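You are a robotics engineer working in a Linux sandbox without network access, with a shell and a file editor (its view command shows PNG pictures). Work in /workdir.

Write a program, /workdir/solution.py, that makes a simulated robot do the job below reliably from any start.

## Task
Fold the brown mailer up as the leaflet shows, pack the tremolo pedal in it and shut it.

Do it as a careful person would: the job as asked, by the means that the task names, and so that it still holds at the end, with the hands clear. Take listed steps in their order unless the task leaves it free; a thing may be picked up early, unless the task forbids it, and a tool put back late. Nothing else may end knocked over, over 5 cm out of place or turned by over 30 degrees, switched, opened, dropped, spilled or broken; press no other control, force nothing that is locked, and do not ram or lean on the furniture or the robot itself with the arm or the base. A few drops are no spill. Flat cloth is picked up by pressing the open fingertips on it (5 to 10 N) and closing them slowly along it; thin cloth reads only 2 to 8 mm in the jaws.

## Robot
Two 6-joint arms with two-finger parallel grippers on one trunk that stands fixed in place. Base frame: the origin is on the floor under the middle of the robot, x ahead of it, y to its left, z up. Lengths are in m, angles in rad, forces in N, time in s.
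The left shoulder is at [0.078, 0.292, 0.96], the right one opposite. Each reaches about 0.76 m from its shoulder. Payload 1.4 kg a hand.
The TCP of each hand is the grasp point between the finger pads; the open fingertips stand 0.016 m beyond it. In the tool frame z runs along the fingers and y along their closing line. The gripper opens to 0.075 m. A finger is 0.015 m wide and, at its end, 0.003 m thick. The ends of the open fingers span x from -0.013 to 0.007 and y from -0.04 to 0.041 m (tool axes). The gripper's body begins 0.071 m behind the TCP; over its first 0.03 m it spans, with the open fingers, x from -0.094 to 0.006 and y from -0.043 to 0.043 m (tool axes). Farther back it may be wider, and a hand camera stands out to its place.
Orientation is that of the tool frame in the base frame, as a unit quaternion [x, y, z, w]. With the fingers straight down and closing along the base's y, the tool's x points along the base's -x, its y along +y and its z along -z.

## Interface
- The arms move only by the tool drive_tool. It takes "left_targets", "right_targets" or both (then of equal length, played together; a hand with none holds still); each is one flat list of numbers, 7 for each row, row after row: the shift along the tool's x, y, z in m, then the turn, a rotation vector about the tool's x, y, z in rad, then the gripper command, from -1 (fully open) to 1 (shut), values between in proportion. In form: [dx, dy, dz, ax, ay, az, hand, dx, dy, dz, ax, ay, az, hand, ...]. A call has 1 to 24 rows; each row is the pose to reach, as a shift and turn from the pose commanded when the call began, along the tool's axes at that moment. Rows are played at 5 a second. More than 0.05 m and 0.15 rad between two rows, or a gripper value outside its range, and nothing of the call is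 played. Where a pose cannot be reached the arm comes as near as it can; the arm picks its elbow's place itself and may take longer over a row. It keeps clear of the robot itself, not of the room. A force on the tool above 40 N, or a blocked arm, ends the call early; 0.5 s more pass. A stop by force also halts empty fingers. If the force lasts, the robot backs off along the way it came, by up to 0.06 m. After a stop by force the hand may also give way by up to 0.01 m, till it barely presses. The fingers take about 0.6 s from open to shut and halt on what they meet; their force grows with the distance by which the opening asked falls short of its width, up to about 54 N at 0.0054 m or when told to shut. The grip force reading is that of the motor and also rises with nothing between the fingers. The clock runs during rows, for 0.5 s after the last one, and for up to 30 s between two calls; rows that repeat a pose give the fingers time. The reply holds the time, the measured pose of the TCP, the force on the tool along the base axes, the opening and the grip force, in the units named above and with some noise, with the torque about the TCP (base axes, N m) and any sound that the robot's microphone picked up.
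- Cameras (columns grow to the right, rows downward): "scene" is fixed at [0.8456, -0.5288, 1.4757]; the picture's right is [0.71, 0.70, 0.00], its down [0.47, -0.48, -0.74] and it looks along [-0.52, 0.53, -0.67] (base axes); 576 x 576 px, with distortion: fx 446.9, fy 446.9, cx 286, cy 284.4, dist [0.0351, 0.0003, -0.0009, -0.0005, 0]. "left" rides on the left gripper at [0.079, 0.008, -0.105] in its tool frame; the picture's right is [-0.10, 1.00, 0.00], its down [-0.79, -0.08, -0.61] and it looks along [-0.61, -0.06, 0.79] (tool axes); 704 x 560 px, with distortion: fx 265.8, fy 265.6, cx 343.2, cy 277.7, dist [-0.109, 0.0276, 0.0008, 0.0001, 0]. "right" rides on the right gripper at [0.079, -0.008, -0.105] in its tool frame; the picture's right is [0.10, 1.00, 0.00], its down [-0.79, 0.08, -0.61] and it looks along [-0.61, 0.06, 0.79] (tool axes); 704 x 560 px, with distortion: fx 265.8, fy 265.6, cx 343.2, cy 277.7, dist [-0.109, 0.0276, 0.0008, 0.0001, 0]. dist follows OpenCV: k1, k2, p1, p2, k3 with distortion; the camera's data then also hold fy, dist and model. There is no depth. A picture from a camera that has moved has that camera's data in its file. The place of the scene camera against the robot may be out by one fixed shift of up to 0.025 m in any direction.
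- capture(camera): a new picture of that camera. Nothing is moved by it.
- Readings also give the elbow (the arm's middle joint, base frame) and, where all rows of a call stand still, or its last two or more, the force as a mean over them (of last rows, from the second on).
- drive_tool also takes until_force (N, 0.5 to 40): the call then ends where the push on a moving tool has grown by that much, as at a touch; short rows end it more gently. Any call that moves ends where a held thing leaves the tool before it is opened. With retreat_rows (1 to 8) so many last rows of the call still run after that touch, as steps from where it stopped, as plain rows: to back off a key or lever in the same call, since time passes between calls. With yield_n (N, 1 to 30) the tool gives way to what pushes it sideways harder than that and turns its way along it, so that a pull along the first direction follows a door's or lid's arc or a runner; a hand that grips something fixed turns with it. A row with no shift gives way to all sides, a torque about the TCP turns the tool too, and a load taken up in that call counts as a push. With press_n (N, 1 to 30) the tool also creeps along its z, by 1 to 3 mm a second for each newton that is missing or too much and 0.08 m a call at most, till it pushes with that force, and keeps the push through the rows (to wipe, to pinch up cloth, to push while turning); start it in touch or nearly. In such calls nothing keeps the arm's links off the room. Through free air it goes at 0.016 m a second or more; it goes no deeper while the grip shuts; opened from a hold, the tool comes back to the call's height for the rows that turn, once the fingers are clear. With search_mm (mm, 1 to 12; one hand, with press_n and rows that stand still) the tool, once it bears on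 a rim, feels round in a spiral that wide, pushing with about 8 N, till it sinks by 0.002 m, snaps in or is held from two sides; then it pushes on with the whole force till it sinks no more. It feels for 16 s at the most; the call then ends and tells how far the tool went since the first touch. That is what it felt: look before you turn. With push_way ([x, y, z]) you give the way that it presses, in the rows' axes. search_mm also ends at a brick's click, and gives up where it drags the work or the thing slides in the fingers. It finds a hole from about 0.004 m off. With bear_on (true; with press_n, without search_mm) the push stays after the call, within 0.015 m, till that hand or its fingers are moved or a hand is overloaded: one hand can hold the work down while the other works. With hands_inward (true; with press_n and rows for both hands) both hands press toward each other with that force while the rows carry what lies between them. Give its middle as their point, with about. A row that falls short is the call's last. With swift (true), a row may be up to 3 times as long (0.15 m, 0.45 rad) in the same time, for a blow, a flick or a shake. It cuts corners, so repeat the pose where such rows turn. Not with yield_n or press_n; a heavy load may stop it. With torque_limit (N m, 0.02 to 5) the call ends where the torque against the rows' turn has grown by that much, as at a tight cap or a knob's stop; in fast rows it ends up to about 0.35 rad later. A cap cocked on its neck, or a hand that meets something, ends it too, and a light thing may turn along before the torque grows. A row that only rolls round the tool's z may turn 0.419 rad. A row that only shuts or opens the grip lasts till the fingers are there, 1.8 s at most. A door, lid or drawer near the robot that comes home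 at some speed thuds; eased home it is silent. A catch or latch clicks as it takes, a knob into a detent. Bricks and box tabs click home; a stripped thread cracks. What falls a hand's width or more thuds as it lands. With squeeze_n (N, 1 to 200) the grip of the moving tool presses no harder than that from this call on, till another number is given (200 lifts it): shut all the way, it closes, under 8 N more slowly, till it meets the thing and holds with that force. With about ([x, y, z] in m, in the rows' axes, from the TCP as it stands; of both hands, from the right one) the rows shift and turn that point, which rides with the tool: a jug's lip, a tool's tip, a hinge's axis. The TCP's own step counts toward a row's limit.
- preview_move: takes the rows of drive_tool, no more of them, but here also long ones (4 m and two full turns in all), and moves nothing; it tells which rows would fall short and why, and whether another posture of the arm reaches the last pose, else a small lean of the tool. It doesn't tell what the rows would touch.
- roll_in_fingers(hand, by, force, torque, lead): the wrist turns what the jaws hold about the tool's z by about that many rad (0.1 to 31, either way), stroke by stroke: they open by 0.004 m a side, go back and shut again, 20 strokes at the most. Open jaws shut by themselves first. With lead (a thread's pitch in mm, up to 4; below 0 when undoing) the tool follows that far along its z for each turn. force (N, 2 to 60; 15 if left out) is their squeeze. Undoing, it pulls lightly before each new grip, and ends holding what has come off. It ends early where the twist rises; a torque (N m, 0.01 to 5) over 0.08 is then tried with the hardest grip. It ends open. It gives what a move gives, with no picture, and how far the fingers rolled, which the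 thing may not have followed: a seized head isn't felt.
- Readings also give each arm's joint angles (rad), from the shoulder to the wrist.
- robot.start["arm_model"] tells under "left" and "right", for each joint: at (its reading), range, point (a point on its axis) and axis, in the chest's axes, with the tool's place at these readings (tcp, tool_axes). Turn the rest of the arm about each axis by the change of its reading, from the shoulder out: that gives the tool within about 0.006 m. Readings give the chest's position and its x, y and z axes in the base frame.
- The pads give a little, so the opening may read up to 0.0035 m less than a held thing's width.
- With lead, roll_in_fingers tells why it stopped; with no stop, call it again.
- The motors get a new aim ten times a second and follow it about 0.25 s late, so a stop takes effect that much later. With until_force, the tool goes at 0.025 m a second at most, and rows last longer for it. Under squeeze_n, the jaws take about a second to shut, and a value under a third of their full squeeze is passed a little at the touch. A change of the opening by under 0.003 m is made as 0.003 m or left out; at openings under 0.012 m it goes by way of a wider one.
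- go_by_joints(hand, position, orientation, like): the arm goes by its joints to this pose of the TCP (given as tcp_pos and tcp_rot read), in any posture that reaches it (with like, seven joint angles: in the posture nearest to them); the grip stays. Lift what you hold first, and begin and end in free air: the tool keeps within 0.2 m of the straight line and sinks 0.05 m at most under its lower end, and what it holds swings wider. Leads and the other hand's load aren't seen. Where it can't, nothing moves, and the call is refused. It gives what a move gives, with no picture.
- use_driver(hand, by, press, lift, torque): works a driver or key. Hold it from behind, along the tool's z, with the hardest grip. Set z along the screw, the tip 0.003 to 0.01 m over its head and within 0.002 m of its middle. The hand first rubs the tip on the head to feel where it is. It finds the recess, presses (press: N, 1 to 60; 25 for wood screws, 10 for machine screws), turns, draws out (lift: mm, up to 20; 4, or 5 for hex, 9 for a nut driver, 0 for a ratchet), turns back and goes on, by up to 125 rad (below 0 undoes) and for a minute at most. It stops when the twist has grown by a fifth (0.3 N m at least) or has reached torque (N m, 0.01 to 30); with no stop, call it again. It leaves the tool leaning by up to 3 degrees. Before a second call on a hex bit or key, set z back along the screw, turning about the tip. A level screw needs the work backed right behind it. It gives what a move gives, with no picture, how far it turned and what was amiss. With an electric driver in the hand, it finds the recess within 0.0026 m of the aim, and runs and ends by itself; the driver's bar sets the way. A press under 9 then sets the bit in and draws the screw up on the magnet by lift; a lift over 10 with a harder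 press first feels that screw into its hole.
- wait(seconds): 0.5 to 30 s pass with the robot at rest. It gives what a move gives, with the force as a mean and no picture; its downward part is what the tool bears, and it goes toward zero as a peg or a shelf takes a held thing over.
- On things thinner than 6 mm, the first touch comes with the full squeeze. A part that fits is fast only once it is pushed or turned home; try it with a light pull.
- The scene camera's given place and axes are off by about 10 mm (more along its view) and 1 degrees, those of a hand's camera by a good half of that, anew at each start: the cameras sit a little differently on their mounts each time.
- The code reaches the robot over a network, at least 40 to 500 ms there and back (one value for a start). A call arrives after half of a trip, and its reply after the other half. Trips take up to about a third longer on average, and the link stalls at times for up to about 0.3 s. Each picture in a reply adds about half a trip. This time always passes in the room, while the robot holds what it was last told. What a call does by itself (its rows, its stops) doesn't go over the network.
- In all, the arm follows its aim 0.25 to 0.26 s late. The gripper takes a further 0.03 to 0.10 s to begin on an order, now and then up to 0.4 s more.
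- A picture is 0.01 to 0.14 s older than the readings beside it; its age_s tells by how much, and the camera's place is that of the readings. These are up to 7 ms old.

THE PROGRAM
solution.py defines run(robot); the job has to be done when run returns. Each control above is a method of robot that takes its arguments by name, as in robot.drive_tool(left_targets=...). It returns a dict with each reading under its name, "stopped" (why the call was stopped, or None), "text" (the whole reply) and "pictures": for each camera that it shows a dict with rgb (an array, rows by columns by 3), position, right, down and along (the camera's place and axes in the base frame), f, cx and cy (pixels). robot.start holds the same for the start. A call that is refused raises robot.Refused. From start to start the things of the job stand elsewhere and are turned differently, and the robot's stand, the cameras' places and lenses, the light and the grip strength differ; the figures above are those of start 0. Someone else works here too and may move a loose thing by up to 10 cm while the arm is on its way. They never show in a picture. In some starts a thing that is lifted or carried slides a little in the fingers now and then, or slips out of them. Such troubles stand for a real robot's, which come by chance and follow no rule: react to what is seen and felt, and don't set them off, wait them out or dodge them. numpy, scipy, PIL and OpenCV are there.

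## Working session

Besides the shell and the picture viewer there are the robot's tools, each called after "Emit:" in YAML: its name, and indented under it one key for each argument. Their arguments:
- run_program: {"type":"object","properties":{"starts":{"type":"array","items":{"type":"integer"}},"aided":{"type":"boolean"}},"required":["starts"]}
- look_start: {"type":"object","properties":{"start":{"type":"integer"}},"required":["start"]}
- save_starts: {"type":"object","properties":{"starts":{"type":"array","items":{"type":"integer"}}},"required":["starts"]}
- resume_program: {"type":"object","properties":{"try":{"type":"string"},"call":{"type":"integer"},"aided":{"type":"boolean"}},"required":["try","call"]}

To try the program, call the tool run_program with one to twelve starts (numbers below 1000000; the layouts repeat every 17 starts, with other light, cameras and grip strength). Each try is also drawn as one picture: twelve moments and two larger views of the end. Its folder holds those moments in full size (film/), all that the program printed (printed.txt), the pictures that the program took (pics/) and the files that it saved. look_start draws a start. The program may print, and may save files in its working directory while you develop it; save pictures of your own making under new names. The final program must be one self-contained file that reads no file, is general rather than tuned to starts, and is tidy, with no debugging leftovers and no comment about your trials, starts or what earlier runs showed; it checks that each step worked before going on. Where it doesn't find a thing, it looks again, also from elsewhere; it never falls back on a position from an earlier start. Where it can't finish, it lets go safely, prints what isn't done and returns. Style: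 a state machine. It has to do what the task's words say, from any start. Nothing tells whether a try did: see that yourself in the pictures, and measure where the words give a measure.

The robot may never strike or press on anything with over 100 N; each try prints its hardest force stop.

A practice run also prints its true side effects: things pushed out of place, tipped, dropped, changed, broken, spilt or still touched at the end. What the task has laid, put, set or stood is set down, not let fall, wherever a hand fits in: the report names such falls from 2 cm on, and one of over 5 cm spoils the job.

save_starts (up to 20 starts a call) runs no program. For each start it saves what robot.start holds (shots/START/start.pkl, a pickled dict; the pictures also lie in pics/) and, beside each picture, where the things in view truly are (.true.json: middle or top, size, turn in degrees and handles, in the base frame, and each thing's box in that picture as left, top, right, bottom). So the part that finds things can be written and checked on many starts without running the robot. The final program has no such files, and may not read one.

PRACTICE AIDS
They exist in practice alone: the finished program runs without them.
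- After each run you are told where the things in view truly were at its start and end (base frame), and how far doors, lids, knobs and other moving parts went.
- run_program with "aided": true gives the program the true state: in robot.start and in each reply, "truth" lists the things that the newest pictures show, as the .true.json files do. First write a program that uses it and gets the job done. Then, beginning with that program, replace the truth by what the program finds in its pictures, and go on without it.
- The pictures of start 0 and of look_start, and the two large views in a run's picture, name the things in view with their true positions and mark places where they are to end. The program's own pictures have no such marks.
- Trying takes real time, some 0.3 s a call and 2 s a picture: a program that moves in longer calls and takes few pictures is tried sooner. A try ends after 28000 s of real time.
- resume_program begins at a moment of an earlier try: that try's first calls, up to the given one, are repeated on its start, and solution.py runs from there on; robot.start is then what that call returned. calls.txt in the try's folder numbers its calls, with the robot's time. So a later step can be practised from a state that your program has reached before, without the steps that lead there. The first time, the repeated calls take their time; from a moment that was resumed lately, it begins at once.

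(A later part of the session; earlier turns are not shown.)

Emit:
run_program:
  starts: [64,65,67,70,71,72,73,74,75,77,78,79]
  aided: true

```text
start 64: the program ran to its end; ended at 767 s after 353 calls; force stops 0; side effects: none; picture: runs/097_start64/film.png
truly, at the start (base frame, m): brown mailer middle [0.337, 0.14, 0.741], turned -62.0 degrees; tremolo pedal middle [0.589, -0.044, 0.756], turned -123.0 degrees; brown mailer inside top [0.34, 0.142, 0.743], turned -62.0 degrees; brown mailer left back ear middle [0.355, 0.263, 0.741], turned to 0.0 degrees (shut 90.0, open 0.0); brown mailer left outer wall middle [0.284, 0.239, 0.741], turned to -0.0 degrees (shut 90.0, open 0.0); brown mailer left wall top middle [0.269, 0.268, 0.741], turned to -0.0 degrees (shut 90.0, open 0.0); brown mailer back wall middle [0.404, 0.176, 0.741], turned to -0.0 degrees (shut 90.0, open 0.0); brown mailer left inner wall middle [0.254, 0.296, 0.741], turned to -0.0 degrees (shut 90.0, open 0.0); brown mailer left front ear middle [0.224, 0.194, 0.741], turned to -0.0 degrees (shut 90.0, open 0.0); brown mailer left lid wing middle [0.425, 0.292, 0.741], turned to 0.0 degrees (shut 90.0, open 0.0); brown mailer front wall middle [0.27, 0.105, 0.741], turned to 0.0 degrees (shut 90.0, open 0.0); brown mailer lid middle [0.469, 0.21, 0.741], turned to -0.0 degrees (shut 90.0, open 0.0); brown mailer right back ear middle [0.449, 0.087, 0.741], turned to 0.0 degrees (shut 90.0, open 0.0); brown mailer right outer wall middle [0.39, 0.041, 0.741], turned to -0.0 degrees (shut 90.0, open 0.0); brown mailer tuck flap middle [0.531, 0.243, 0.741], turned to -0.0 degrees (shut 90.0, open 0.0); brown mailer right front ear middle [0.318, 0.017, 0.741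], turned to -0.0 degrees (shut 90.0, open 0.0)
truly, at the end (base frame, m): brown mailer middle [0.435, 0.019, 0.741], turned -93.0 degrees; brown mailer left wall top middle [0.438, 0.099, 0.8], turned to 80.8 degrees (shut 90.0, open 0.0); brown mailer right wall top middle [0.431, -0.061, 0.8], turned to 81.6 degrees (shut 90.0, open 0.0); brown mailer left outer wall middle [0.439, 0.103, 0.771], turned to 89.6 degrees (shut 90.0, open 0.0); brown mailer right outer wall middle [0.431, -0.064, 0.771], turned to 89.6 degrees (shut 90.0, open 0.0); brown mailer left inner wall middle [0.438, 0.096, 0.772], turned to 98.4 degrees (shut 90.0, open 0.0); brown mailer right inner wall middle [0.431, -0.057, 0.772], turned to 97.6 degrees (shut 90.0, open 0.0); brown mailer right lid wing middle [0.433, -0.052, 0.777], turned to 90.6 degrees (shut 90.0, open 0.0); brown mailer lid middle [0.435, 0.019, 0.798], turned to 91.2 degrees (shut 90.0, open 0.0); brown mailer back wall middle [0.481, 0.017, 0.771], turned to 91.2 degrees (shut 90.0, open 0.0); brown mailer tuck flap middle [0.391, 0.021, 0.77], turned to 88.4 degrees (shut 90.0, open 0.0); brown mailer front wall middle [0.388, 0.022, 0.77], turned to 89.2 degrees (shut 90.0, open 0.0); mailer leaflet middle [0.589, 0.479, 0.873], turned -26.0 degrees; green mini plug middle [0.761, -0.062, 0.754], turned -45.0 degrees; green mini plug middle [0.786, -0.088, 0.754], turned -45.0 degrees; yellow mini plug middle [0.81, -0.112, 0.754], turned -45.0 degrees
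truly, parts that move: brown mailer left back ear turns from 90 (shut) to 0 (open) degrees: 0 at the start, -43.4 to 168.6 on the way, 89.4 at the end; brown mailer left outer wall turns from 90 (shut) to 0 (open) degrees: -0 at the start, -0 to 90.5 on the way, 89.6 at the end; brown mailer left wall top turns from 90 (shut) to 0 (open) degrees: -0 at the start, -0.5 to 98.9 on the way, 80.8 at the end; brown mailer back wall turns from 90 (shut) to 0 (open) degrees: -0 at the start, -0 to 150.6 on the way, 91.2 at the end; brown mailer left inner wall turns from 90 (shut) to 0 (open) degrees: -0 at the start, -0 to 100.9 on the way, 98.4 at the end; brown mailer left front ear turns from 90 (shut) to 0 (open) degrees: -0 at the start, -43.4 to 163.1 on the way, 89.4 at the end; brown mailer left lid wing turns from 90 (shut) to 0 (open) degrees: 0 at the start, -8.5 to 138.6 on the way, 90.5 at the end; brown mailer front wall turns from 90 (shut) to 0 (open) degrees: 0 at the start, 0 to 150.6 on the way, 89.2 at the end

start 65: the program ran to its end; ended at 872 s after 392 calls; force stops 0; side effects: none; picture: runs/097_start65/film.png
truly, at the start (base frame, m): brown mailer middle [0.355, 0.024, 0.741], turned -32.0 degrees; tremolo pedal middle [0.632, -0.157, 0.756], turned 57.0 degrees; brown mailer inside top [0.358, 0.027, 0.743], turned -32.0 degrees; brown mailer right front ear middle [0.401, -0.092, 0.741], turned to -0.0 degrees (shut 90.0, open 0.0); brown mailer left outer wall middle [0.26, 0.083, 0.741], turned to -0.0 degrees (shut 90.0, open 0.0); brown mailer left wall top middle [0.233, 0.101, 0.741], turned to -0.0 degrees (shut 90.0, open 0.0); brown mailer left inner wall middle [0.206, 0.117, 0.741], turned to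 -0.0 degrees (shut 90.0, open 0.0); brown mailer left back ear middle [0.31, 0.139, 0.741], turned to 0.0 degrees (shut 90.0, open 0.0); brown mailer front wall middle [0.316, -0.04, 0.741], turned to 0.0 degrees (shut 90.0, open 0.0); brown mailer left front ear middle [0.231, 0.014, 0.741], turned to -0.0 degrees (shut 90.0, open 0.0); brown mailer right outer wall middle [0.451, -0.036, 0.741], turned to -0.0 degrees (shut 90.0, open 0.0); brown mailer back wall middle [0.396, 0.088, 0.741], turned to -0.0 degrees (shut 90.0, open 0.0); brown mailer left lid wing middle [0.356, 0.199, 0.741], turned to 0.0 degrees (shut 90.0, open 0.0); brown mailer right wall top middle [0.478, -0.053, 0.741], turned to -0.0 degrees (shut 90.0, open 0.0); brown mailer right inner wall middle [0.505, -0.07, 0.741], turned to -0.0 degrees (shut 90.0, open 0.0); brown mailer lid middle [0.435, 0.15, 0.741], turned to -0.0 degrees (shut 90.0, open 0.0)
truly, at the end (base frame, m): brown mailer left wall top middle [0.441, 0.096, 0.8], turned to 81.5 degrees (shut 90.0, open 0.0); brown mailer right wall top middle [0.44, -0.064, 0.8], turned to 82.2 degrees (shut 90.0, open 0.0); brown mailer left outer wall middle [0.441, 0.099, 0.771], turned to 89.6 degrees (shut 90.0, open 0.0); brown mailer right outer wall middle [0.44, -0.068, 0.771], turned to 89.6 degrees (shut 90.0, open 0.0); brown mailer left inner wall middle [0.441, 0.092, 0.772], turned to 97.7 degrees (shut 90.0, open 0.0); brown mailer right inner wall middle [0.44, -0.061, 0.772], turned to 97.0 degrees (shut 90.0, open 0.0); brown mailer right lid wing middle [0.442, -0.056, 0.776], turned to 90.4 degrees (shut 90.0, open 0.0); brown mailer lid middle [0.441, 0.016, 0.797], turned to 91.5 degrees (shut 90.0, open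 0.0); brown mailer back wall middle [0.486, 0.015, 0.771], turned to 91.3 degrees (shut 90.0, open 0.0); brown mailer tuck flap middle [0.397, 0.016, 0.77], turned to 88.1 degrees (shut 90.0, open 0.0); brown mailer front wall middle [0.394, 0.016, 0.77], turned to 89.2 degrees (shut 90.0, open 0.0); mailer leaflet middle [0.639, 0.346, 0.873], turned -34.0 degrees; green mini plug middle [0.761, -0.133, 0.754], turned -45.0 degrees; green mini plug middle [0.786, -0.158, 0.754], turned -45.0 degrees; yellow mini plug middle [0.81, -0.182, 0.754], turned -45.0 degrees; yellow mini plug middle [0.836, -0.208, 0.754], turned -45.0 degrees
truly, parts that move: brown mailer right front ear turns from 90 (shut) to 0 (open) degrees: -0 at the start, -29.5 to 163.5 on the way, 89.4 at the end; brown mailer left outer wall turns from 90 (shut) to 0 (open) degrees: -0 at the start, -0.2 to 90.4 on the way, 89.6 at the end; brown mailer left wall top turns from 90 (shut) to 0 (open) degrees: -0 at the start, -0.4 to 83.2 on the way, 81.5 at the end; brown mailer left inner wall turns from 90 (shut) to 0 (open) degrees: -0 at the start, -0 to 114.1 on the way, 97.7 at the end; brown mailer left back ear turns from 90 (shut) to 0 (open) degrees: 0 at the start, -34.8 to 165.1 on the way, 89.4 at the end; brown mailer front wall turns from 90 (shut) to 0 (open) degrees: 0 at the start, 0 to 147.3 on the way, 89.2 at the end; brown mailer left front ear turns from 90 (shut) to 0 (open) degrees: -0 at the start, -29.5 to 162.1 on the way, 89.4 at the end; brown mailer right outer wall turns from 90 (shut) to 0 (open) degrees: -0 at the start, -0.1 to 90.5 on the way, 89.6 at the end

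start 67: the program ran to its end; ended at 918 s after 403 calls; force stops 0; side effects: none; picture: runs/097_start67/film.png
truly, at the start (base frame, m): brown mailer middle [0.276, 0.076, 0.741], turned -28.0 degrees; tremolo pedal middle [0.587, -0.072, 0.756], turned -152.0 degrees; brown mailer inside top [0.278, 0.08, 0.743], turned -28.0 degrees; brown mailer back wall middle [0.312, 0.143, 0.741], turned to -0.0 degrees (shut 90.0, open 0.0); brown mailer left back ear middle [0.223, 0.189, 0.741], turned to 0.0 degrees (shut 90.0, open 0.0); brown mailer left lid wing middle [0.265, 0.252, 0.741], turned to 0.0 degrees (shut 90.0, open 0.0); brown mailer lid middle [0.347, 0.208, 0.741], turned to -0.0 degrees (shut 90.0, open 0.0); brown mailer left outer wall middle [0.177, 0.129, 0.741], turned to -0.0 degrees (shut 90.0, open 0.0); brown mailer tuck flap middle [0.38, 0.27, 0.741], turned to -0.0 degrees (shut 90.0, open 0.0); brown mailer left wall top middle [0.149, 0.145, 0.741], turned to -0.0 degrees (shut 90.0, open 0.0); brown mailer right lid wing middle [0.428, 0.164, 0.741], turned to 0.0 degrees (shut 90.0, open 0.0); brown mailer right back ear middle [0.399, 0.095, 0.741], turned to 0.0 degrees (shut 90.0, open 0.0); brown mailer left inner wall middle [0.121, 0.159, 0.741], turned to -0.0 degrees (shut 90.0, open 0.0); brown mailer left front ear middle [0.153, 0.058, 0.741], turned to -0.0 degrees (shut 90.0, open 0.0); brown mailer front wall middle [0.241, 0.01, 0.741], turned to 0.0 degrees (shut 90.0, open 0.0); brown mailer right outer wall middle [0.376, 0.023, 0.741], turned to -0.0 degrees (shut 90.0, open 0.0)
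truly, at the end (base frame, m): brown mailer middle [0.439, 0.016, 0.741], turned -93.0 degrees; brown mailer left wall top middle [0.444, 0.096, 0.8], turned to 80.5 degrees (shut 90.0, open 0.0); brown mailer right wall top middle [0.435, -0.065, 0.8], turned to 80.3 degrees (shut 90.0, open 0.0); brown mailer left outer wall middle [0.444, 0.099, 0.771], turned to 89.6 degrees (shut 90.0, open 0.0); brown mailer right outer wall middle [0.434, -0.068, 0.771], turned to 89.6 degrees (shut 90.0, open 0.0); brown mailer left inner wall middle [0.444, 0.092, 0.772], turned to 98.7 degrees (shut 90.0, open 0.0); brown mailer right inner wall middle [0.435, -0.061, 0.772], turned to 98.9 degrees (shut 90.0, open 0.0); brown mailer right lid wing middle [0.437, -0.056, 0.777], turned to 90.3 degrees (shut 90.0, open 0.0); brown mailer lid middle [0.439, 0.016, 0.798], turned to 91.0 degrees (shut 90.0, open 0.0); brown mailer back wall middle [0.485, 0.013, 0.771], turned to 91.3 degrees (shut 90.0, open 0.0); brown mailer tuck flap middle [0.395, 0.018, 0.77], turned to 88.5 degrees (shut 90.0, open 0.0); brown mailer front wall middle [0.392, 0.018, 0.77], turned to 89.1 degrees (shut 90.0, open 0.0); mailer leaflet middle [0.618, 0.367, 0.873], turned -36.0 degrees; green mini plug middle [0.726, -0.098, 0.754], turned -45.0 degrees; green mini plug middle [0.751, -0.123, 0.754], turned -45.0 degrees; green synth cable middle [0.817, -0.032, 0.751]
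truly, parts that move: brown mailer back wall turns from 90 (shut) to 0 (open) degrees: -0 at the start, -0.1 to 149.7 on the way, 91.3 at the end; brown mailer left back ear turns from 90 (shut) to 0 (open) degrees: 0 at the start, -39.8 to 168 on the way, 89.4 at the end; brown mailer left lid wing turns from 90 (shut) to 0 (open) degrees: 0 at the start, -9 to 139.2 on the way, 90.5 at the end; brown mailer lid turns from 90 (shut) to 0 (open) degrees: -0 at the start, -7.7 to 91.5 on the way, 91 at the end; brown mailer left outer wall turns from 90 (shut) to 0 (open) degrees: -0 at the start, -0.1 to 90.5 on the way, 89.6 at the end; brown mailer tuck flap turns from 90 (shut) to 0 (open) degrees: -0 at the start, -1.1 to 130 on the way, 88.5 at the end; brown mailer left wall top turns from 90 (shut) to 0 (open) degrees: -0 at the start, -0.4 to 98.8 on the way, 80.5 at the end; brown mailer right lid wing turns from 90 (shut) to 0 (open) degrees: 0 at the start, -5.3 to 137.4 on the way, 90.3 at the end

start 70: the program ran to its end; ended at 949 s after 411 calls; force stops 0; side effects: none; picture: runs/097_start70/film.png
truly, at the start (base frame, m): brown mailer middle [0.364, 0.123, 0.741], turned -122.0 degrees; tremolo pedal middle [0.457, -0.13, 0.756], turned 81.0 degrees; brown mailer inside top [0.367, 0.12, 0.743], turned -122.0 degrees; brown mailer front wall middle [0.3, 0.162, 0.741], turned to 0.0 degrees (shut 90.0, open 0.0); brown mailer left front ear middle [0.354, 0.246, 0.741], turned to -0.0 degrees (shut 90.0, open 0.0); brown mailer right front ear middle [0.248, 0.077, 0.741], turned to -0.0 degrees (shut 90.0, open 0.0); brown mailer left outer wall middle [0.423, 0.218, 0.741], turned to -0.0 degrees (shut 90.0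, open 0.0); brown mailer right outer wall middle [0.304, 0.027, 0.741], turned to -0.0 degrees (shut 90.0, open 0.0); brown mailer left wall top middle [0.44, 0.246, 0.741], turned to -0.0 degrees (shut 90.0, open 0.0); red mini plug middle [0.544, -0.422, 0.754], turned -90.0 degrees; brown mailer right wall top middle [0.287, 0.0, 0.741], turned to -0.0 degrees (shut 90.0, open 0.0); red mini plug middle [0.544, -0.458, 0.754], turned -90.0 degrees; brown mailer back wall middle [0.428, 0.083, 0.741], turned to -0.0 degrees (shut 90.0, open 0.0); yellow mini plug middle [0.544, -0.388, 0.754], turned -90.0 degrees; purple mini plug middle [0.544, -0.492, 0.754], turned -90.0 degrees; yellow mini plug middle [0.544, -0.352, 0.754], turned -90.0 degrees
truly, at the end (base frame, m): brown mailer right wall top middle [0.413, -0.057, 0.8], turned to 83.5 degrees (shut 90.0, open 0.0); brown mailer left wall top middle [0.42, 0.103, 0.8], turned to 81.2 degrees (shut 90.0, open 0.0); brown mailer left outer wall middle [0.42, 0.107, 0.771], turned to 89.6 degrees (shut 90.0, open 0.0); brown mailer right outer wall middle [0.412, -0.06, 0.771], turned to 89.5 degrees (shut 90.0, open 0.0); brown mailer left inner wall middle [0.42, 0.1, 0.772], turned to 98.0 degrees (shut 90.0, open 0.0); brown mailer right lid wing middle [0.415, -0.049, 0.777], turned to 90.0 degrees (shut 90.0, open 0.0); brown mailer right inner wall middle [0.413, -0.053, 0.772], turned to 95.7 degrees (shut 90.0, open 0.0); brown mailer left front ear middle [0.393, 0.104, 0.769], turned to 89.4 degrees (shut 90.0, open 0.0); brown mailer lid middle [0.417, 0.023, 0.797], turned to 91.4 degrees (shut 90.0, open 0.0); brown mailer back wall middle [0.462, 0.021, 0.771], turned to 91.2 degrees (shut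 90.0, open 0.0); brown mailer tuck flap middle [0.373, 0.025, 0.77], turned to 88.2 degrees (shut 90.0, open 0.0); brown mailer front wall middle [0.37, 0.025, 0.77], turned to 89.2 degrees (shut 90.0, open 0.0); green mini plug middle [0.544, -0.282, 0.754], turned -90.0 degrees; green mini plug middle [0.544, -0.318, 0.754], turned -90.0 degrees; yellow mini plug middle [0.544, -0.352, 0.754], turned -90.0 degrees; yellow mini plug middle [0.544, -0.388, 0.754], turned -90.0 degrees
truly, parts that move: brown mailer front wall turns from 90 (shut) to 0 (open) degrees: 0 at the start, 0 to 146.5 on the way, 89.2 at the end; brown mailer left front ear turns from 90 (shut) to 0 (open) degrees: -0 at the start, -27.9 to 163.2 on the way, 89.4 at the end; brown mailer right front ear turns from 90 (shut) to 0 (open) degrees: -0 at the start, -27.9 to 162.8 on the way, 89.4 at the end; brown mailer left outer wall turns from 90 (shut) to 0 (open) degrees: -0 at the start, -0.1 to 90.6 on the way, 89.6 at the end; brown mailer right outer wall turns from 90 (shut) to 0 (open) degrees: -0 at the start, -0.2 to 90.5 on the way, 89.5 at the end; brown mailer left wall top turns from 90 (shut) to 0 (open) degrees: -0 at the start, -0.6 to 98.7 on the way, 81.2 at the end; brown mailer right wall top turns from 90 (shut) to 0 (open) degrees: -0 at the start, -0.5 to 98.3 on the way, 83.5 at the end; brown mailer back wall turns from 90 (shut) to 0 (open) degrees: -0 at the start, -0 to 147.1 on the way, 91.2 at the end

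start 71: the program ran to its end; ended at 908 s after 392 calls; force stops 0; side effects: none; picture: runs/097_start71/film.png
truly, at the start (base frame, m): brown mailer middle [0.25, 0.147, 0.741], turned -33.0 degrees; tremolo pedal middle [0.524, -0.054, 0.756], turned -23.0 degrees; brown mailer inside top [0.252, 0.151, 0.743], turned -33.0 degrees; brown mailer lid middle [0.33, 0.273, 0.741], turned to -0.0 degrees (shut 90.0, open 0.0); brown mailer back wall middle [0.29, 0.211, 0.741], turned to -0.0 degrees (shut 90.0, open 0.0); brown mailer tuck flap middle [0.368, 0.332, 0.741], turned to -0.0 degrees (shut 90.0, open 0.0); brown mailer left lid wing middle [0.252, 0.323, 0.741], turned to 0.0 degrees (shut 90.0, open 0.0); brown mailer right lid wing middle [0.408, 0.223, 0.741], turned to 0.0 degrees (shut 90.0, open 0.0); brown mailer left back ear middle [0.205, 0.264, 0.741], turned to 0.0 degrees (shut 90.0, open 0.0); brown mailer right back ear middle [0.374, 0.156, 0.741], turned to 0.0 degrees (shut 90.0, open 0.0); brown mailer left outer wall middle [0.155, 0.208, 0.741], turned to -0.0 degrees (shut 90.0, open 0.0); brown mailer right outer wall middle [0.344, 0.087, 0.741], turned to -0.0 degrees (shut 90.0, open 0.0); brown mailer left wall top middle [0.128, 0.226, 0.741], turned to -0.0 degrees (shut 90.0, open 0.0); brown mailer right wall top middle [0.372, 0.069, 0.741], turned to -0.0 degrees (shut 90.0, open 0.0); brown mailer left inner wall middle [0.101, 0.243, 0.741], turned to -0.0 degrees (shut 90.0, open 0.0); brown mailer front wall middle [0.209, 0.084, 0.741], turned to 0.0 degrees (shut 90.0, open 0.0)
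truly, at the end (base frame, m): brown mailer middle [0.416, 0.016, 0.741], turned -95.0 degrees; brown mailer left wall top middle [0.423, 0.096, 0.8], turned to 81.1 degrees (shut 90.0, open 0.0); brown mailer right wall top middle [0.409, -0.064, 0.8], turned to 84.1 degrees (shut 90.0, open 0.0); brown mailer left outer wall middle [0.424, 0.099, 0.771], turned to 89.6 degrees (shut 90.0, open 0.0); brown mailer left inner wall middle [0.423, 0.092, 0.772], turned to 98.1 degrees (shut 90.0, open 0.0); brown mailer right outer wall middle [0.408, -0.067, 0.771], turned to 89.5 degrees (shut 90.0, open 0.0); brown mailer left front ear middle [0.397, 0.098, 0.769], turned to 89.4 degrees (shut 90.0, open 0.0); brown mailer right inner wall middle [0.409, -0.06, 0.772], turned to 95.1 degrees (shut 90.0, open 0.0); brown mailer right lid wing middle [0.411, -0.056, 0.776], turned to 90.1 degrees (shut 90.0, open 0.0); brown mailer lid middle [0.416, 0.016, 0.797], turned to 91.5 degrees (shut 90.0, open 0.0); brown mailer tuck flap middle [0.372, 0.02, 0.77], turned to 88.1 degrees (shut 90.0, open 0.0); brown mailer back wall middle [0.462, 0.012, 0.771], turned to 91.3 degrees (shut 90.0, open 0.0); brown mailer front wall middle [0.369, 0.02, 0.77], turned to 89.1 degrees (shut 90.0, open 0.0); mailer leaflet middle [0.624, 0.351, 0.873], turned -57.0 degrees; green mini plug middle [0.655, -0.027, 0.754], turned -45.0 degrees; green synth cable middle [0.746, 0.039, 0.751]
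truly, parts that move: brown mailer lid turns from 90 (shut) to 0 (open) degrees: -0 at the start, -7.5 to 91.5 on the way, 91.5 at the end; brown mailer back wall turns from 90 (shut) to 0 (open) degrees: -0 at the start, -0.1 to 146.9 on the way, 91.3 at the end; brown mailer tuck flap turns from 90 (shut) to 0 (open) degrees: -0 at the start, -0.7 to 131.8 on the way, 88.1 at the end; brown mailer left lid wing turns from 90 (shut) to 0 (open) degrees: 0 at the start, -7.8 to 137.3 on the way, 90.1 at the end; brown mailer right lid wing turns from 90 (shut) to 0 (open) degrees: 0 at the start, -1.4 to 134.4 on the way, 90.1 at the end; brown mailer left back ear turns from 90 (shut) to 0 (open) degrees: 0 at the start, -27.9 to 167.4 on the way, 89.4 at the end; brown mailer right back ear turns from 90 (shut) to 0 (open) degrees: 0 at the start, -27.9 to 162.1 on the way, 89.4 at the end; brown mailer left outer wall turns from 90 (shut) to 0 (open) degrees: -0 at the start, -0.1 to 90.5 on the way, 89.6 at the end

start 72: the program ran to its end; ended at 777 s after 363 calls; force stops 0; side effects: none; picture: runs/097_start72/film.png
truly, at the start (base frame, m): brown mailer middle [0.359, -0.012, 0.741], turned -40.0 degrees; tremolo pedal middle [0.608, -0.187, 0.756], turned 25.0 degrees; brown mailer inside top [0.361, -0.009, 0.743], turned -40.0 degrees; brown mailer right front ear middle [0.389, -0.133, 0.741], turned to -0.0 degrees (shut 90.0, open 0.0); brown mailer left wall top middle [0.247, 0.08, 0.741], turned to -0.0 degrees (shut 90.0, open 0.0); brown mailer right inner wall middle [0.495, -0.125, 0.741], turned to -0.0 degrees (shut 90.0, open 0.0); brown mailer right wall top middle [0.47, -0.105, 0.741], turned to -0.0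 degrees (shut 90.0, open 0.0); brown mailer left outer wall middle [0.272, 0.059, 0.741], turned to -0.0 degrees (shut 90.0, open 0.0); brown mailer left inner wall middle [0.223, 0.1, 0.741], turned to -0.0 degrees (shut 90.0, open 0.0); tremolo rate knob middle [0.584, -0.198, 0.777], turned to 140.0 degrees (shut 0.0, open 270.0); brown mailer right outer wall middle [0.445, -0.084, 0.741], turned to -0.0 degrees (shut 90.0, open 0.0); brown mailer left back ear middle [0.329, 0.108, 0.741], turned to 0.0 degrees (shut 90.0, open 0.0); brown mailer front wall middle [0.311, -0.07, 0.741], turned to 0.0 degrees (shut 90.0, open 0.0); brown mailer left front ear middle [0.235, -0.006, 0.741], turned to -0.0 degrees (shut 90.0, open 0.0); brown mailer left lid wing middle [0.382, 0.162, 0.741], turned to 0.0 degrees (shut 90.0, open 0.0); brown mailer back wall middle [0.407, 0.046, 0.741], turned to -0.0 degrees (shut 90.0, open 0.0)
truly, at the end (base frame, m): brown mailer left wall top middle [0.444, 0.088, 0.8], turned to 82.6 degrees (shut 90.0, open 0.0); brown mailer right wall top middle [0.43, -0.071, 0.8], turned to 80.6 degrees (shut 90.0, open 0.0); brown mailer left outer wall middle [0.444, 0.092, 0.771], turned to 89.6 degrees (shut 90.0, open 0.0); brown mailer right outer wall middle [0.429, -0.075, 0.771], turned to 89.6 degrees (shut 90.0, open 0.0); brown mailer left inner wall middle [0.444, 0.085, 0.772], turned to 96.7 degrees (shut 90.0, open 0.0); brown mailer left front ear middle [0.417, 0.091, 0.769], turned to 89.4 degrees (shut 90.0, open 0.0); brown mailer right inner wall middle [0.43, -0.068, 0.772], turned to 98.6 degrees (shut 90.0, open 0.0); brown mailer right lid wing middle [0.432, -0.063, 0.777], turned to 90.1 degrees (shut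 90.0, open 0.0); brown mailer lid middle [0.437, 0.008, 0.797], turned to 91.5 degrees (shut 90.0, open 0.0); brown mailer tuck flap middle [0.393, 0.012, 0.77], turned to 88.1 degrees (shut 90.0, open 0.0); brown mailer back wall middle [0.483, 0.004, 0.771], turned to 91.2 degrees (shut 90.0, open 0.0); brown mailer front wall middle [0.39, 0.013, 0.77], turned to 89.2 degrees (shut 90.0, open 0.0); mailer leaflet middle [0.548, 0.391, 0.873], turned -34.0 degrees; green mini plug middle [0.761, -0.133, 0.754], turned -45.0 degrees; green mini plug middle [0.786, -0.158, 0.754], turned -45.0 degrees; yellow mini plug middle [0.81, -0.182, 0.754], turned -45.0 degrees
truly, parts that move: brown mailer right front ear turns from 90 (shut) to 0 (open) degrees: -0 at the start, -28.1 to 162.6 on the way, 89.4 at the end; brown mailer left wall top turns from 90 (shut) to 0 (open) degrees: -0 at the start, -0.4 to 98.8 on the way, 82.6 at the end; brown mailer right inner wall turns from 90 (shut) to 0 (open) degrees: -0 at the start, -0 to 111.9 on the way, 98.6 at the end; brown mailer right wall top turns from 90 (shut) to 0 (open) degrees: -0 at the start, -0.5 to 97.6 on the way, 80.6 at the end; brown mailer left outer wall turns from 90 (shut) to 0 (open) degrees: -0 at the start, -0.1 to 90.5 on the way, 89.6 at the end; brown mailer left inner wall turns from 90 (shut) to 0 (open) degrees: -0 at the start, -0 to 111.9 on the way, 96.7 at the end; tremolo rate knob turns from 0 (shut) to 270 (open) degrees: 140 at the start, 140 to 140 on the way, 140 at the end; brown mailer right outer wall turns from 90 (shut) to 0 (open) degrees: -0 at the start, -0.1 to 90.5 on the way, 89.6 at the end

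start 73: the program ran to its end; ended at 886 s after 379 calls; force stops 0; side effects: none; picture: runs/097_start73/film.png
truly, at the start (base frame, m): brown mailer middle [0.411, 0.191, 0.741], turned -114.0 degrees; tremolo pedal middle [0.455, -0.17, 0.756], turned 24.0 degrees; brown mailer inside top [0.415, 0.189, 0.743], turned -114.0 degrees; brown mailer front wall middle [0.342, 0.221, 0.741], turned to 0.0 degrees (shut 90.0, open 0.0); brown mailer left front ear middle [0.384, 0.312, 0.741], turned to -0.0 degrees (shut 90.0, open 0.0); brown mailer right front ear middle [0.303, 0.129, 0.741], turned to -0.0 degrees (shut 90.0, open 0.0); brown mailer left outer wall middle [0.457, 0.294, 0.741], turned to -0.0 degrees (shut 90.0, open 0.0); brown mailer right outer wall middle [0.366, 0.088, 0.741], turned to -0.0 degrees (shut 90.0, open 0.0); brown mailer left wall top middle [0.47, 0.324, 0.741], turned to -0.0 degrees (shut 90.0, open 0.0); brown mailer back wall middle [0.481, 0.161, 0.741], turned to -0.0 degrees (shut 90.0, open 0.0); brown mailer right wall top middle [0.353, 0.058, 0.741], turned to -0.0 degrees (shut 90.0, open 0.0); brown mailer left inner wall middle [0.482, 0.353, 0.741], turned to -0.0 degrees (shut 90.0, open 0.0); brown mailer left back ear middle [0.519, 0.253, 0.741], turned to 0.0 degrees (shut 90.0, open 0.0); tremolo rate knob middle [0.431, -0.181, 0.777], turned to 140.0 degrees (shut 0.0, open 270.0); brown mailer right inner wall middle [0.341, 0.03, 0.741], turned to -0.0 degrees (shut 90.0, open 0.0); brown mailer right back ear middle [0.439, 0.07, 0.741], turned to 0.0 degrees (shut 90.0, open 0.0)
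truly, at the end (base frame, m): brown mailer left wall top middle [0.434, 0.098, 0.8], turned to 83.5 degrees (shut 90.0, open 0.0); brown mailer right wall top middle [0.414, -0.061, 0.8], turned to 82.6 degrees (shut 90.0, open 0.0); brown mailer left outer wall middle [0.434, 0.102, 0.771], turned to 89.5 degrees (shut 90.0, open 0.0); brown mailer right outer wall middle [0.414, -0.064, 0.771], turned to 89.6 degrees (shut 90.0, open 0.0); brown mailer left inner wall middle [0.434, 0.095, 0.772], turned to 95.7 degrees (shut 90.0, open 0.0); brown mailer left lid wing middle [0.435, 0.09, 0.777], turned to 90.3 degrees (shut 90.0, open 0.0); brown mailer right inner wall middle [0.414, -0.057, 0.772], turned to 96.6 degrees (shut 90.0, open 0.0); brown mailer right lid wing middle [0.417, -0.053, 0.777], turned to 90.3 degrees (shut 90.0, open 0.0); brown mailer lid middle [0.424, 0.019, 0.798], turned to 91.2 degrees (shut 90.0, open 0.0); brown mailer back wall middle [0.47, 0.013, 0.771], turned to 91.2 degrees (shut 90.0, open 0.0); brown mailer tuck flap middle [0.38, 0.024, 0.77], turned to 88.4 degrees (shut 90.0, open 0.0); brown mailer front wall middle [0.377, 0.025, 0.77], turned to 89.2 degrees (shut 90.0, open 0.0); green mini plug middle [0.594, -0.232, 0.754], turned -90.0 degrees; green mini plug middle [0.594, -0.268, 0.754], turned -90.0 degrees; yellow mini plug middle [0.594, -0.302, 0.754], turned -90.0 degrees; yellow mini plug middle [0.594, -0.338, 0.754], turned -90.0 degrees
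truly, parts that move: brown mailer front wall turns from 90 (shut) to 0 (open) degrees: 0 at the start, 0 to 146.9 on the way, 89.2 at the end; brown mailer left front ear turns from 90 (shut) to 0 (open) degrees: -0 at the start, -27.9 to 163.5 on the way, 89.4 at the end; brown mailer right front ear turns from 90 (shut) to 0 (open) degrees: -0 at the start, -27.9 to 162.6 on the way, 89.4 at the end; brown mailer left outer wall turns from 90 (shut) to 0 (open) degrees: -0 at the start, -0.1 to 90.6 on the way, 89.5 at the end; brown mailer right outer wall turns from 90 (shut) to 0 (open) degrees: -0 at the start, -0 to 90.5 on the way, 89.6 at the end; brown mailer left wall top turns from 90 (shut) to 0 (open) degrees: -0 at the start, -0.5 to 98.9 on the way, 83.5 at the end; brown mailer back wall turns from 90 (shut) to 0 (open) degrees: -0 at the start, -0 to 148.2 on the way, 91.2 at the end; brown mailer right wall top turns from 90 (shut) to 0 (open) degrees: -0 at the start, -0.4 to 98.9 on the way, 82.6 at the end

start 74: the program ran to its end; ended at 875 s after 381 calls; force stops 1, the hardest at 40 N; side effects: none; picture: runs/097_start74/film.png
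truly, at the start (base frame, m): brown mailer middle [0.429, 0.17, 0.741], turned -67.0 degrees; tremolo pedal middle [0.464, -0.172, 0.756], turned 69.0 degrees; brown mailer inside top [0.433, 0.172, 0.743], turned -67.0 degrees; brown mailer left front ear middle [0.322, 0.232, 0.741], turned to -0.0 degrees (shut 90.0, open 0.0); brown mailer front wall middle [0.36, 0.14, 0.741], turned to 0.0 degrees (shut 90.0, open 0.0); brown mailer left outer wall middle [0.385, 0.273, 0.741], turned to -0.0 degrees (shut 90.0, open 0.0); brown mailer left wall top middle [0.372, 0.303, 0.741], turned to -0.0 degrees (shut 90.0, open 0.0); brown mailer left inner wall middle [0.359, 0.332, 0.741], turned to -0.0 degrees (shut 90.0, open 0.0); brown mailer left back ear middle [0.457, 0.291, 0.741], turned to 0.0 degrees (shut 90.0, open 0.0); brown mailer back wall middle [0.499, 0.2, 0.741], turned to -0.0 degrees (shut 90.0, open 0.0); brown mailer right front ear middle [0.401, 0.049, 0.741], turned to -0.0 degrees (shut 90.0, open 0.0); brown mailer right outer wall middle [0.474, 0.067, 0.741], turned to -0.0 degrees (shut 90.0, open 0.0); tremolo footswitch middle [0.472, -0.145, 0.778], slid to -0.0 (shut 0.0, open 0.003); brown mailer left lid wing middle [0.529, 0.315, 0.741], turned to 0.0 degrees (shut 90.0, open 0.0); brown mailer right back ear middle [0.537, 0.108, 0.741], turned to 0.0 degrees (shut 90.0, open 0.0); brown mailer lid middle [0.567, 0.23, 0.741], turned to -0.0 degrees (shut 90.0, open 0.0)
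truly, at the end (base frame, m): brown mailer left wall top middle [0.447, 0.083, 0.8], turned to 83.3 degrees (shut 90.0, open 0.0); brown mailer right wall top middle [0.424, -0.075, 0.8], turned to 83.6 degrees (shut 90.0, open 0.0); brown mailer left outer wall middle [0.448, 0.087, 0.771], turned to 89.5 degrees (shut 90.0, open 0.0); brown mailer right outer wall middle [0.424, -0.079, 0.771], turned to 89.5 degrees (shut 90.0, open 0.0); brown mailer left inner wall middle [0.447, 0.08, 0.772], turned to 95.9 degrees (shut 90.0, open 0.0); brown mailer right inner wall middle [0.425, -0.072, 0.772], turned to 95.7 degrees (shut 90.0, open 0.0); brown mailer right lid wing middle [0.427, -0.067, 0.776], turned to 90.2 degrees (shut 90.0, open 0.0); brown mailer lid middle [0.436, 0.004, 0.797], turned to 91.5 degrees (shut 90.0, open 0.0); brown mailer back wall middle [0.481, -0.003, 0.771], turned to 91.3 degrees (shut 90.0, open 0.0); brown mailer tuck flap middle [0.392, 0.01, 0.77], turned to 88.1 degrees (shut 90.0, open 0.0); brown mailer front wall middle [0.389, 0.011, 0.77], turned to 89.1 degrees (shut 90.0, open 0.0); green mini plug middle [0.594, -0.232, 0.754], turned -90.0 degrees; green mini plug middle [0.594, -0.268, 0.754], turned -90.0 degrees; yellow mini plug middle [0.594, -0.302, 0.754], turned -90.0 degrees; yellow mini plug middle [0.594, -0.338, 0.754], turned -90.0 degrees; red mini plug middle [0.594, -0.372, 0.754], turned -90.0 degrees
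truly, parts that move: brown mailer left front ear turns from 90 (shut) to 0 (open) degrees: -0 at the start, -32.6 to 161.9 on the way, 89.4 at the end; brown mailer front wall turns from 90 (shut) to 0 (open) degrees: 0 at the start, 0 to 148 on the way, 89.1 at the end; brown mailer left outer wall turns from 90 (shut) to 0 (open) degrees: -0 at the start, -0 to 90.5 on the way, 89.5 at the end; brown mailer left wall top turns from 90 (shut) to 0 (open) degrees: -0 at the start, -0.4 to 99 on the way, 83.3 at the end; brown mailer left inner wall turns from 90 (shut) to 0 (open) degrees: -0 at the start, -0 to 112.7 on the way, 95.9 at the end; brown mailer left back ear turns from 90 (shut) to 0 (open) degrees: 0 at the start, -35.1 to 161.1 on the way, 89.4 at the end; brown mailer back wall turns from 90 (shut) to 0 (open) degrees: -0 at the start, -0 to 148.6 on the way, 91.3 at the end; brown mailer right front ear turns from 90 (shut) to 0 (open) degrees: -0 at the start, -32.6 to 162.7 on the way, 89.4 at the end

start 75: the program ran to its end; ended at 875 s after 394 calls; force stops 0; side effects: none; picture: runs/097_start75/film.png
truly, at the start (base frame, m): brown mailer middle [0.315, 0.035, 0.741], turned -56.0 degrees; tremolo pedal middle [0.574, -0.06, 0.756], turned -6.0 degrees; brown mailer inside top [0.318, 0.037, 0.743], turned -56.0 degrees; brown mailer right front ear middle [0.308, -0.089, 0.741], turned to -0.0 degrees (shut 90.0, open 0.0); brown mailer right outer wall middle [0.377, -0.059, 0.741], turned to -0.0 degrees (shut 90.0, open 0.0); brown mailer right wall top middle [0.395, -0.086, 0.741], turned to -0.0 degrees (shut 90.0, open 0.0); brown mailer right inner wall middle [0.412, -0.112, 0.741], turned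 to -0.0 degrees (shut 90.0, open 0.0); brown mailer front wall middle [0.252, -0.006, 0.741], turned to 0.0 degrees (shut 90.0, open 0.0); brown mailer right back ear middle [0.431, -0.007, 0.741], turned to 0.0 degrees (shut 90.0, open 0.0); brown mailer left back ear middle [0.321, 0.159, 0.741], turned to 0.0 degrees (shut 90.0, open 0.0); brown mailer left outer wall middle [0.252, 0.129, 0.741], turned to -0.0 degrees (shut 90.0, open 0.0); brown mailer left wall top middle [0.235, 0.156, 0.741], turned to -0.0 degrees (shut 90.0, open 0.0); brown mailer left inner wall middle [0.217, 0.182, 0.741], turned to -0.0 degrees (shut 90.0, open 0.0); brown mailer left lid wing middle [0.388, 0.195, 0.741], turned to 0.0 degrees (shut 90.0, open 0.0); brown mailer back wall middle [0.378, 0.077, 0.741], turned to -0.0 degrees (shut 90.0, open 0.0); brown mailer left front ear middle [0.198, 0.078, 0.741], turned to -0.0 degrees (shut 90.0, open 0.0)
truly, at the end (base frame, m): brown mailer left wall top middle [0.429, 0.096, 0.8], turned to 81.1 degrees (shut 90.0, open 0.0); brown mailer right wall top middle [0.42, -0.064, 0.8], turned to 83.5 degrees (shut 90.0, open 0.0); brown mailer left outer wall middle [0.429, 0.1, 0.771], turned to 89.6 degrees (shut 90.0, open 0.0); brown mailer left inner wall middle [0.429, 0.093, 0.772], turned to 98.1 degrees (shut 90.0, open 0.0); brown mailer right outer wall middle [0.42, -0.067, 0.771], turned to 89.5 degrees (shut 90.0, open 0.0); brown mailer right inner wall middle [0.42, -0.06, 0.772], turned to 95.7 degrees (shut 90.0, open 0.0); brown mailer right lid wing middle [0.422, -0.056, 0.776], turned to 90.1 degrees (shut 90.0, open 0.0); brown mailer lid middle [0.425, 0.016, 0.797], turned to 91.5 degrees (shut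 90.0, open 0.0); brown mailer back wall middle [0.47, 0.014, 0.771], turned to 91.3 degrees (shut 90.0, open 0.0); brown mailer tuck flap middle [0.381, 0.019, 0.77], turned to 88.1 degrees (shut 90.0, open 0.0); brown mailer front wall middle [0.378, 0.019, 0.77], turned to 89.1 degrees (shut 90.0, open 0.0); mailer leaflet middle [0.595, 0.409, 0.873], turned -42.0 degrees; green mini plug middle [0.726, -0.098, 0.754], turned -45.0 degrees; green mini plug middle [0.751, -0.123, 0.754], turned -45.0 degrees; yellow mini plug middle [0.775, -0.147, 0.754], turned -45.0 degrees; yellow mini plug middle [0.8, -0.173, 0.754], turned -45.0 degrees
truly, parts that move: brown mailer right front ear turns from 90 (shut) to 0 (open) degrees: -0 at the start, -33.7 to 162.6 on the way, 89.4 at the end; brown mailer right outer wall turns from 90 (shut) to 0 (open) degrees: -0 at the start, -0.1 to 90.5 on the way, 89.5 at the end; brown mailer right wall top turns from 90 (shut) to 0 (open) degrees: -0 at the start, -0.7 to 98.8 on the way, 83.5 at the end; brown mailer right inner wall turns from 90 (shut) to 0 (open) degrees: -0 at the start, -0 to 112.2 on the way, 95.7 at the end; brown mailer front wall turns from 90 (shut) to 0 (open) degrees: 0 at the start, 0 to 148.2 on the way, 89.1 at the end; brown mailer right back ear turns from 90 (shut) to 0 (open) degrees: 0 at the start, -32.8 to 163.5 on the way, 89.4 at the end; brown mailer left back ear turns from 90 (shut) to 0 (open) degrees: 0 at the start, -32.8 to 167.8 on the way, 89.4 at the end; brown mailer left outer wall turns from 90 (shut) to 0 (open) degrees: -0 at the start, -0.2 to 90.4 on the way, 89.6 at the end

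start 77: the program ran to its end; ended at 811 s after 364 calls; force stops 0; side effects: none; picture: runs/097_start77/film.png
truly, at the start (base frame, m): brown mailer middle [0.331, 0.143, 0.741], turned -40.0 degrees; tremolo pedal middle [0.581, -0.036, 0.756], turned -118.0 degrees; brown mailer inside top [0.333, 0.146, 0.743], turned -40.0 degrees; brown mailer left back ear middle [0.301, 0.264, 0.741], turned to 0.0 degrees (shut 90.0, open 0.0); brown mailer left outer wall middle [0.244, 0.215, 0.741], turned to -0.0 degrees (shut 90.0, open 0.0); brown mailer left wall top middle [0.219, 0.236, 0.741], turned to -0.0 degrees (shut 90.0, open 0.0); brown mailer left lid wing middle [0.355, 0.317, 0.741], turned to 0.0 degrees (shut 90.0, open 0.0); brown mailer left inner wall middle [0.195, 0.256, 0.741], turned to -0.0 degrees (shut 90.0, open 0.0); brown mailer back wall middle [0.379, 0.201, 0.741], turned to -0.0 degrees (shut 90.0, open 0.0); brown mailer lid middle [0.426, 0.258, 0.741], turned to -0.0 degrees (shut 90.0, open 0.0); brown mailer left front ear middle [0.206, 0.15, 0.741], turned to -0.0 degrees (shut 90.0, open 0.0); brown mailer front wall middle [0.282, 0.085, 0.741], turned to 0.0 degrees (shut 90.0, open 0.0); brown mailer tuck flap middle [0.471, 0.311, 0.741], turned to -0.0 degrees (shut 90.0, open 0.0); brown mailer right back ear middle [0.455, 0.136, 0.741], turned to 0.0 degrees (shut 90.0, open 0.0); brown mailer right lid wing middle [0.497, 0.198, 0.741], turned to 0.0 degrees (shut 90.0, open 0.0); brown mailer right outer wall middle [0.417, 0.071, 0.741], turned to -0.0 degrees (shut 90.0, open 0.0)
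truly, at the end (base frame, m): brown mailer left wall top middle [0.434, 0.095, 0.8], turned to 82.3 degrees (shut 90.0, open 0.0); brown mailer right wall top middle [0.427, -0.065, 0.8], turned to 82.4 degrees (shut 90.0, open 0.0); brown mailer left outer wall middle [0.434, 0.099, 0.771], turned to 89.6 degrees (shut 90.0, open 0.0); brown mailer right outer wall middle [0.427, -0.068, 0.771], turned to 89.6 degrees (shut 90.0, open 0.0); brown mailer left inner wall middle [0.434, 0.092, 0.772], turned to 97.0 degrees (shut 90.0, open 0.0); brown mailer right inner wall middle [0.427, -0.061, 0.772], turned to 96.9 degrees (shut 90.0, open 0.0); brown mailer right lid wing middle [0.429, -0.057, 0.777], turned to 90.0 degrees (shut 90.0, open 0.0); brown mailer lid middle [0.431, 0.015, 0.797], turned to 91.4 degrees (shut 90.0, open 0.0); brown mailer back wall middle [0.476, 0.013, 0.771], turned to 91.3 degrees (shut 90.0, open 0.0); brown mailer tuck flap middle [0.387, 0.017, 0.77], turned to 88.1 degrees (shut 90.0, open 0.0); brown mailer front wall middle [0.384, 0.017, 0.77], turned to 89.1 degrees (shut 90.0, open 0.0); mailer leaflet middle [0.713, 0.357, 0.873], turned -32.0 degrees; green mini plug middle [0.726, -0.027, 0.754], turned -45.0 degrees; green mini plug middle [0.751, -0.052, 0.754], turned -45.0 degrees; yellow mini plug middle [0.775, -0.076, 0.754], turned -45.0 degrees; yellow mini plug middle [0.8, -0.102, 0.754], turned -45.0 degrees
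truly, parts that move: brown mailer left back ear turns from 90 (shut) to 0 (open) degrees: 0 at the start, -34.7 to 168.4 on the way, 89.4 at the end; brown mailer left outer wall turns from 90 (shut) to 0 (open) degrees: -0 at the start, -0.1 to 90.5 on the way, 89.6 at the end; brown mailer left wall top turns from 90 (shut) to 0 (open) degrees: -0 at the start, -0.3 to 98.7 on the way, 82.3 at the end; brown mailer left lid wing turns from 90 (shut) to 0 (open) degrees: 0 at the start, -8.4 to 137.2 on the way, 90.2 at the end; brown mailer left inner wall turns from 90 (shut) to 0 (open) degrees: -0 at the start, -0 to 111.9 on the way, 97 at the end; brown mailer back wall turns from 90 (shut) to 0 (open) degrees: -0 at the start, -0 to 148.5 on the way, 91.3 at the end; brown mailer lid turns from 90 (shut) to 0 (open) degrees: -0 at the start, -6.5 to 91.5 on the way, 91.4 at the end; brown mailer left front ear turns from 90 (shut) to 0 (open) degrees: -0 at the start, -32.4 to 163.3 on the way, 89.4 at the end

start 78: the program ran to its end; ended at 1111 s after 517 calls; force stops 0; side effects: none; picture: runs/097_start78/film.png
truly, at the start (base frame, m): brown mailer middle [0.306, 0.101, 0.741], turned -16.0 degrees; tremolo pedal middle [0.53, -0.048, 0.756], turned 173.0 degrees; brown mailer inside top [0.307, 0.105, 0.743], turned -16.0 degrees; brown mailer back wall middle [0.327, 0.174, 0.741], turned to -0.0 degrees (shut 90.0, open 0.0); brown mailer left back ear middle [0.23, 0.199, 0.741], turned to 0.0 degrees (shut 90.0, open 0.0); brown mailer lid middle [0.347, 0.245, 0.741], turned to -0.0 degrees (shut 90.0, open 0.0); brown mailer left lid wing middle [0.257, 0.27, 0.741], turned to 0.0 degrees (shut 90.0, open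 0.0); brown mailer left outer wall middle [0.198, 0.131, 0.741], turned to -0.0 degrees (shut 90.0, open 0.0); brown mailer left wall top middle [0.167, 0.14, 0.741], turned to -0.0 degrees (shut 90.0, open 0.0); brown mailer right back ear middle [0.423, 0.145, 0.741], turned to 0.0 degrees (shut 90.0, open 0.0); brown mailer left inner wall middle [0.136, 0.149, 0.741], turned to -0.0 degrees (shut 90.0, open 0.0); brown mailer front wall middle [0.286, 0.029, 0.741], turned to 0.0 degrees (shut 90.0, open 0.0); brown mailer tuck flap middle [0.366, 0.312, 0.741], turned to -0.0 degrees (shut 90.0, open 0.0); brown mailer left front ear middle [0.19, 0.057, 0.741], turned to -0.0 degrees (shut 90.0, open 0.0); brown mailer right lid wing middle [0.436, 0.219, 0.741], turned to 0.0 degrees (shut 90.0, open 0.0); brown mailer right outer wall middle [0.415, 0.071, 0.741], turned to -0.0 degrees (shut 90.0, open 0.0)
truly, at the end (base frame, m): brown mailer left wall top middle [0.43, 0.1, 0.8], turned to 82.3 degrees (shut 90.0, open 0.0); brown mailer right wall top middle [0.427, -0.06, 0.8], turned to 84.2 degrees (shut 90.0, open 0.0); brown mailer left outer wall middle [0.43, 0.104, 0.771], turned to 89.6 degrees (shut 90.0, open 0.0); brown mailer right outer wall middle [0.427, -0.063, 0.771], turned to 89.5 degrees (shut 90.0, open 0.0); brown mailer left inner wall middle [0.43, 0.097, 0.772], turned to 96.9 degrees (shut 90.0, open 0.0); brown mailer left front ear middle [0.403, 0.101, 0.769], turned to 89.4 degrees (shut 90.0, open 0.0); brown mailer right inner wall middle [0.427, -0.056, 0.772], turned to 95.0 degrees (shut 90.0, open 0.0); brown mailer right lid wing middle [0.429, -0.052, 0.777], turned to 90.3 degrees (shut 90.0, open 0.0); brown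 mailer lid middle [0.429, 0.02, 0.798], turned to 91.2 degrees (shut 90.0, open 0.0); brown mailer back wall middle [0.474, 0.019, 0.771], turned to 91.3 degrees (shut 90.0, open 0.0); brown mailer tuck flap middle [0.384, 0.021, 0.77], turned to 88.4 degrees (shut 90.0, open 0.0); brown mailer front wall middle [0.381, 0.021, 0.77], turned to 89.1 degrees (shut 90.0, open 0.0); mailer leaflet middle [0.623, 0.35, 0.873], turned -43.0 degrees; green mini plug middle [0.69, -0.062, 0.754], turned -45.0 degrees; green mini plug middle [0.716, -0.088, 0.754], turned -45.0 degrees; yellow mini plug middle [0.74, -0.112, 0.754], turned -45.0 degrees
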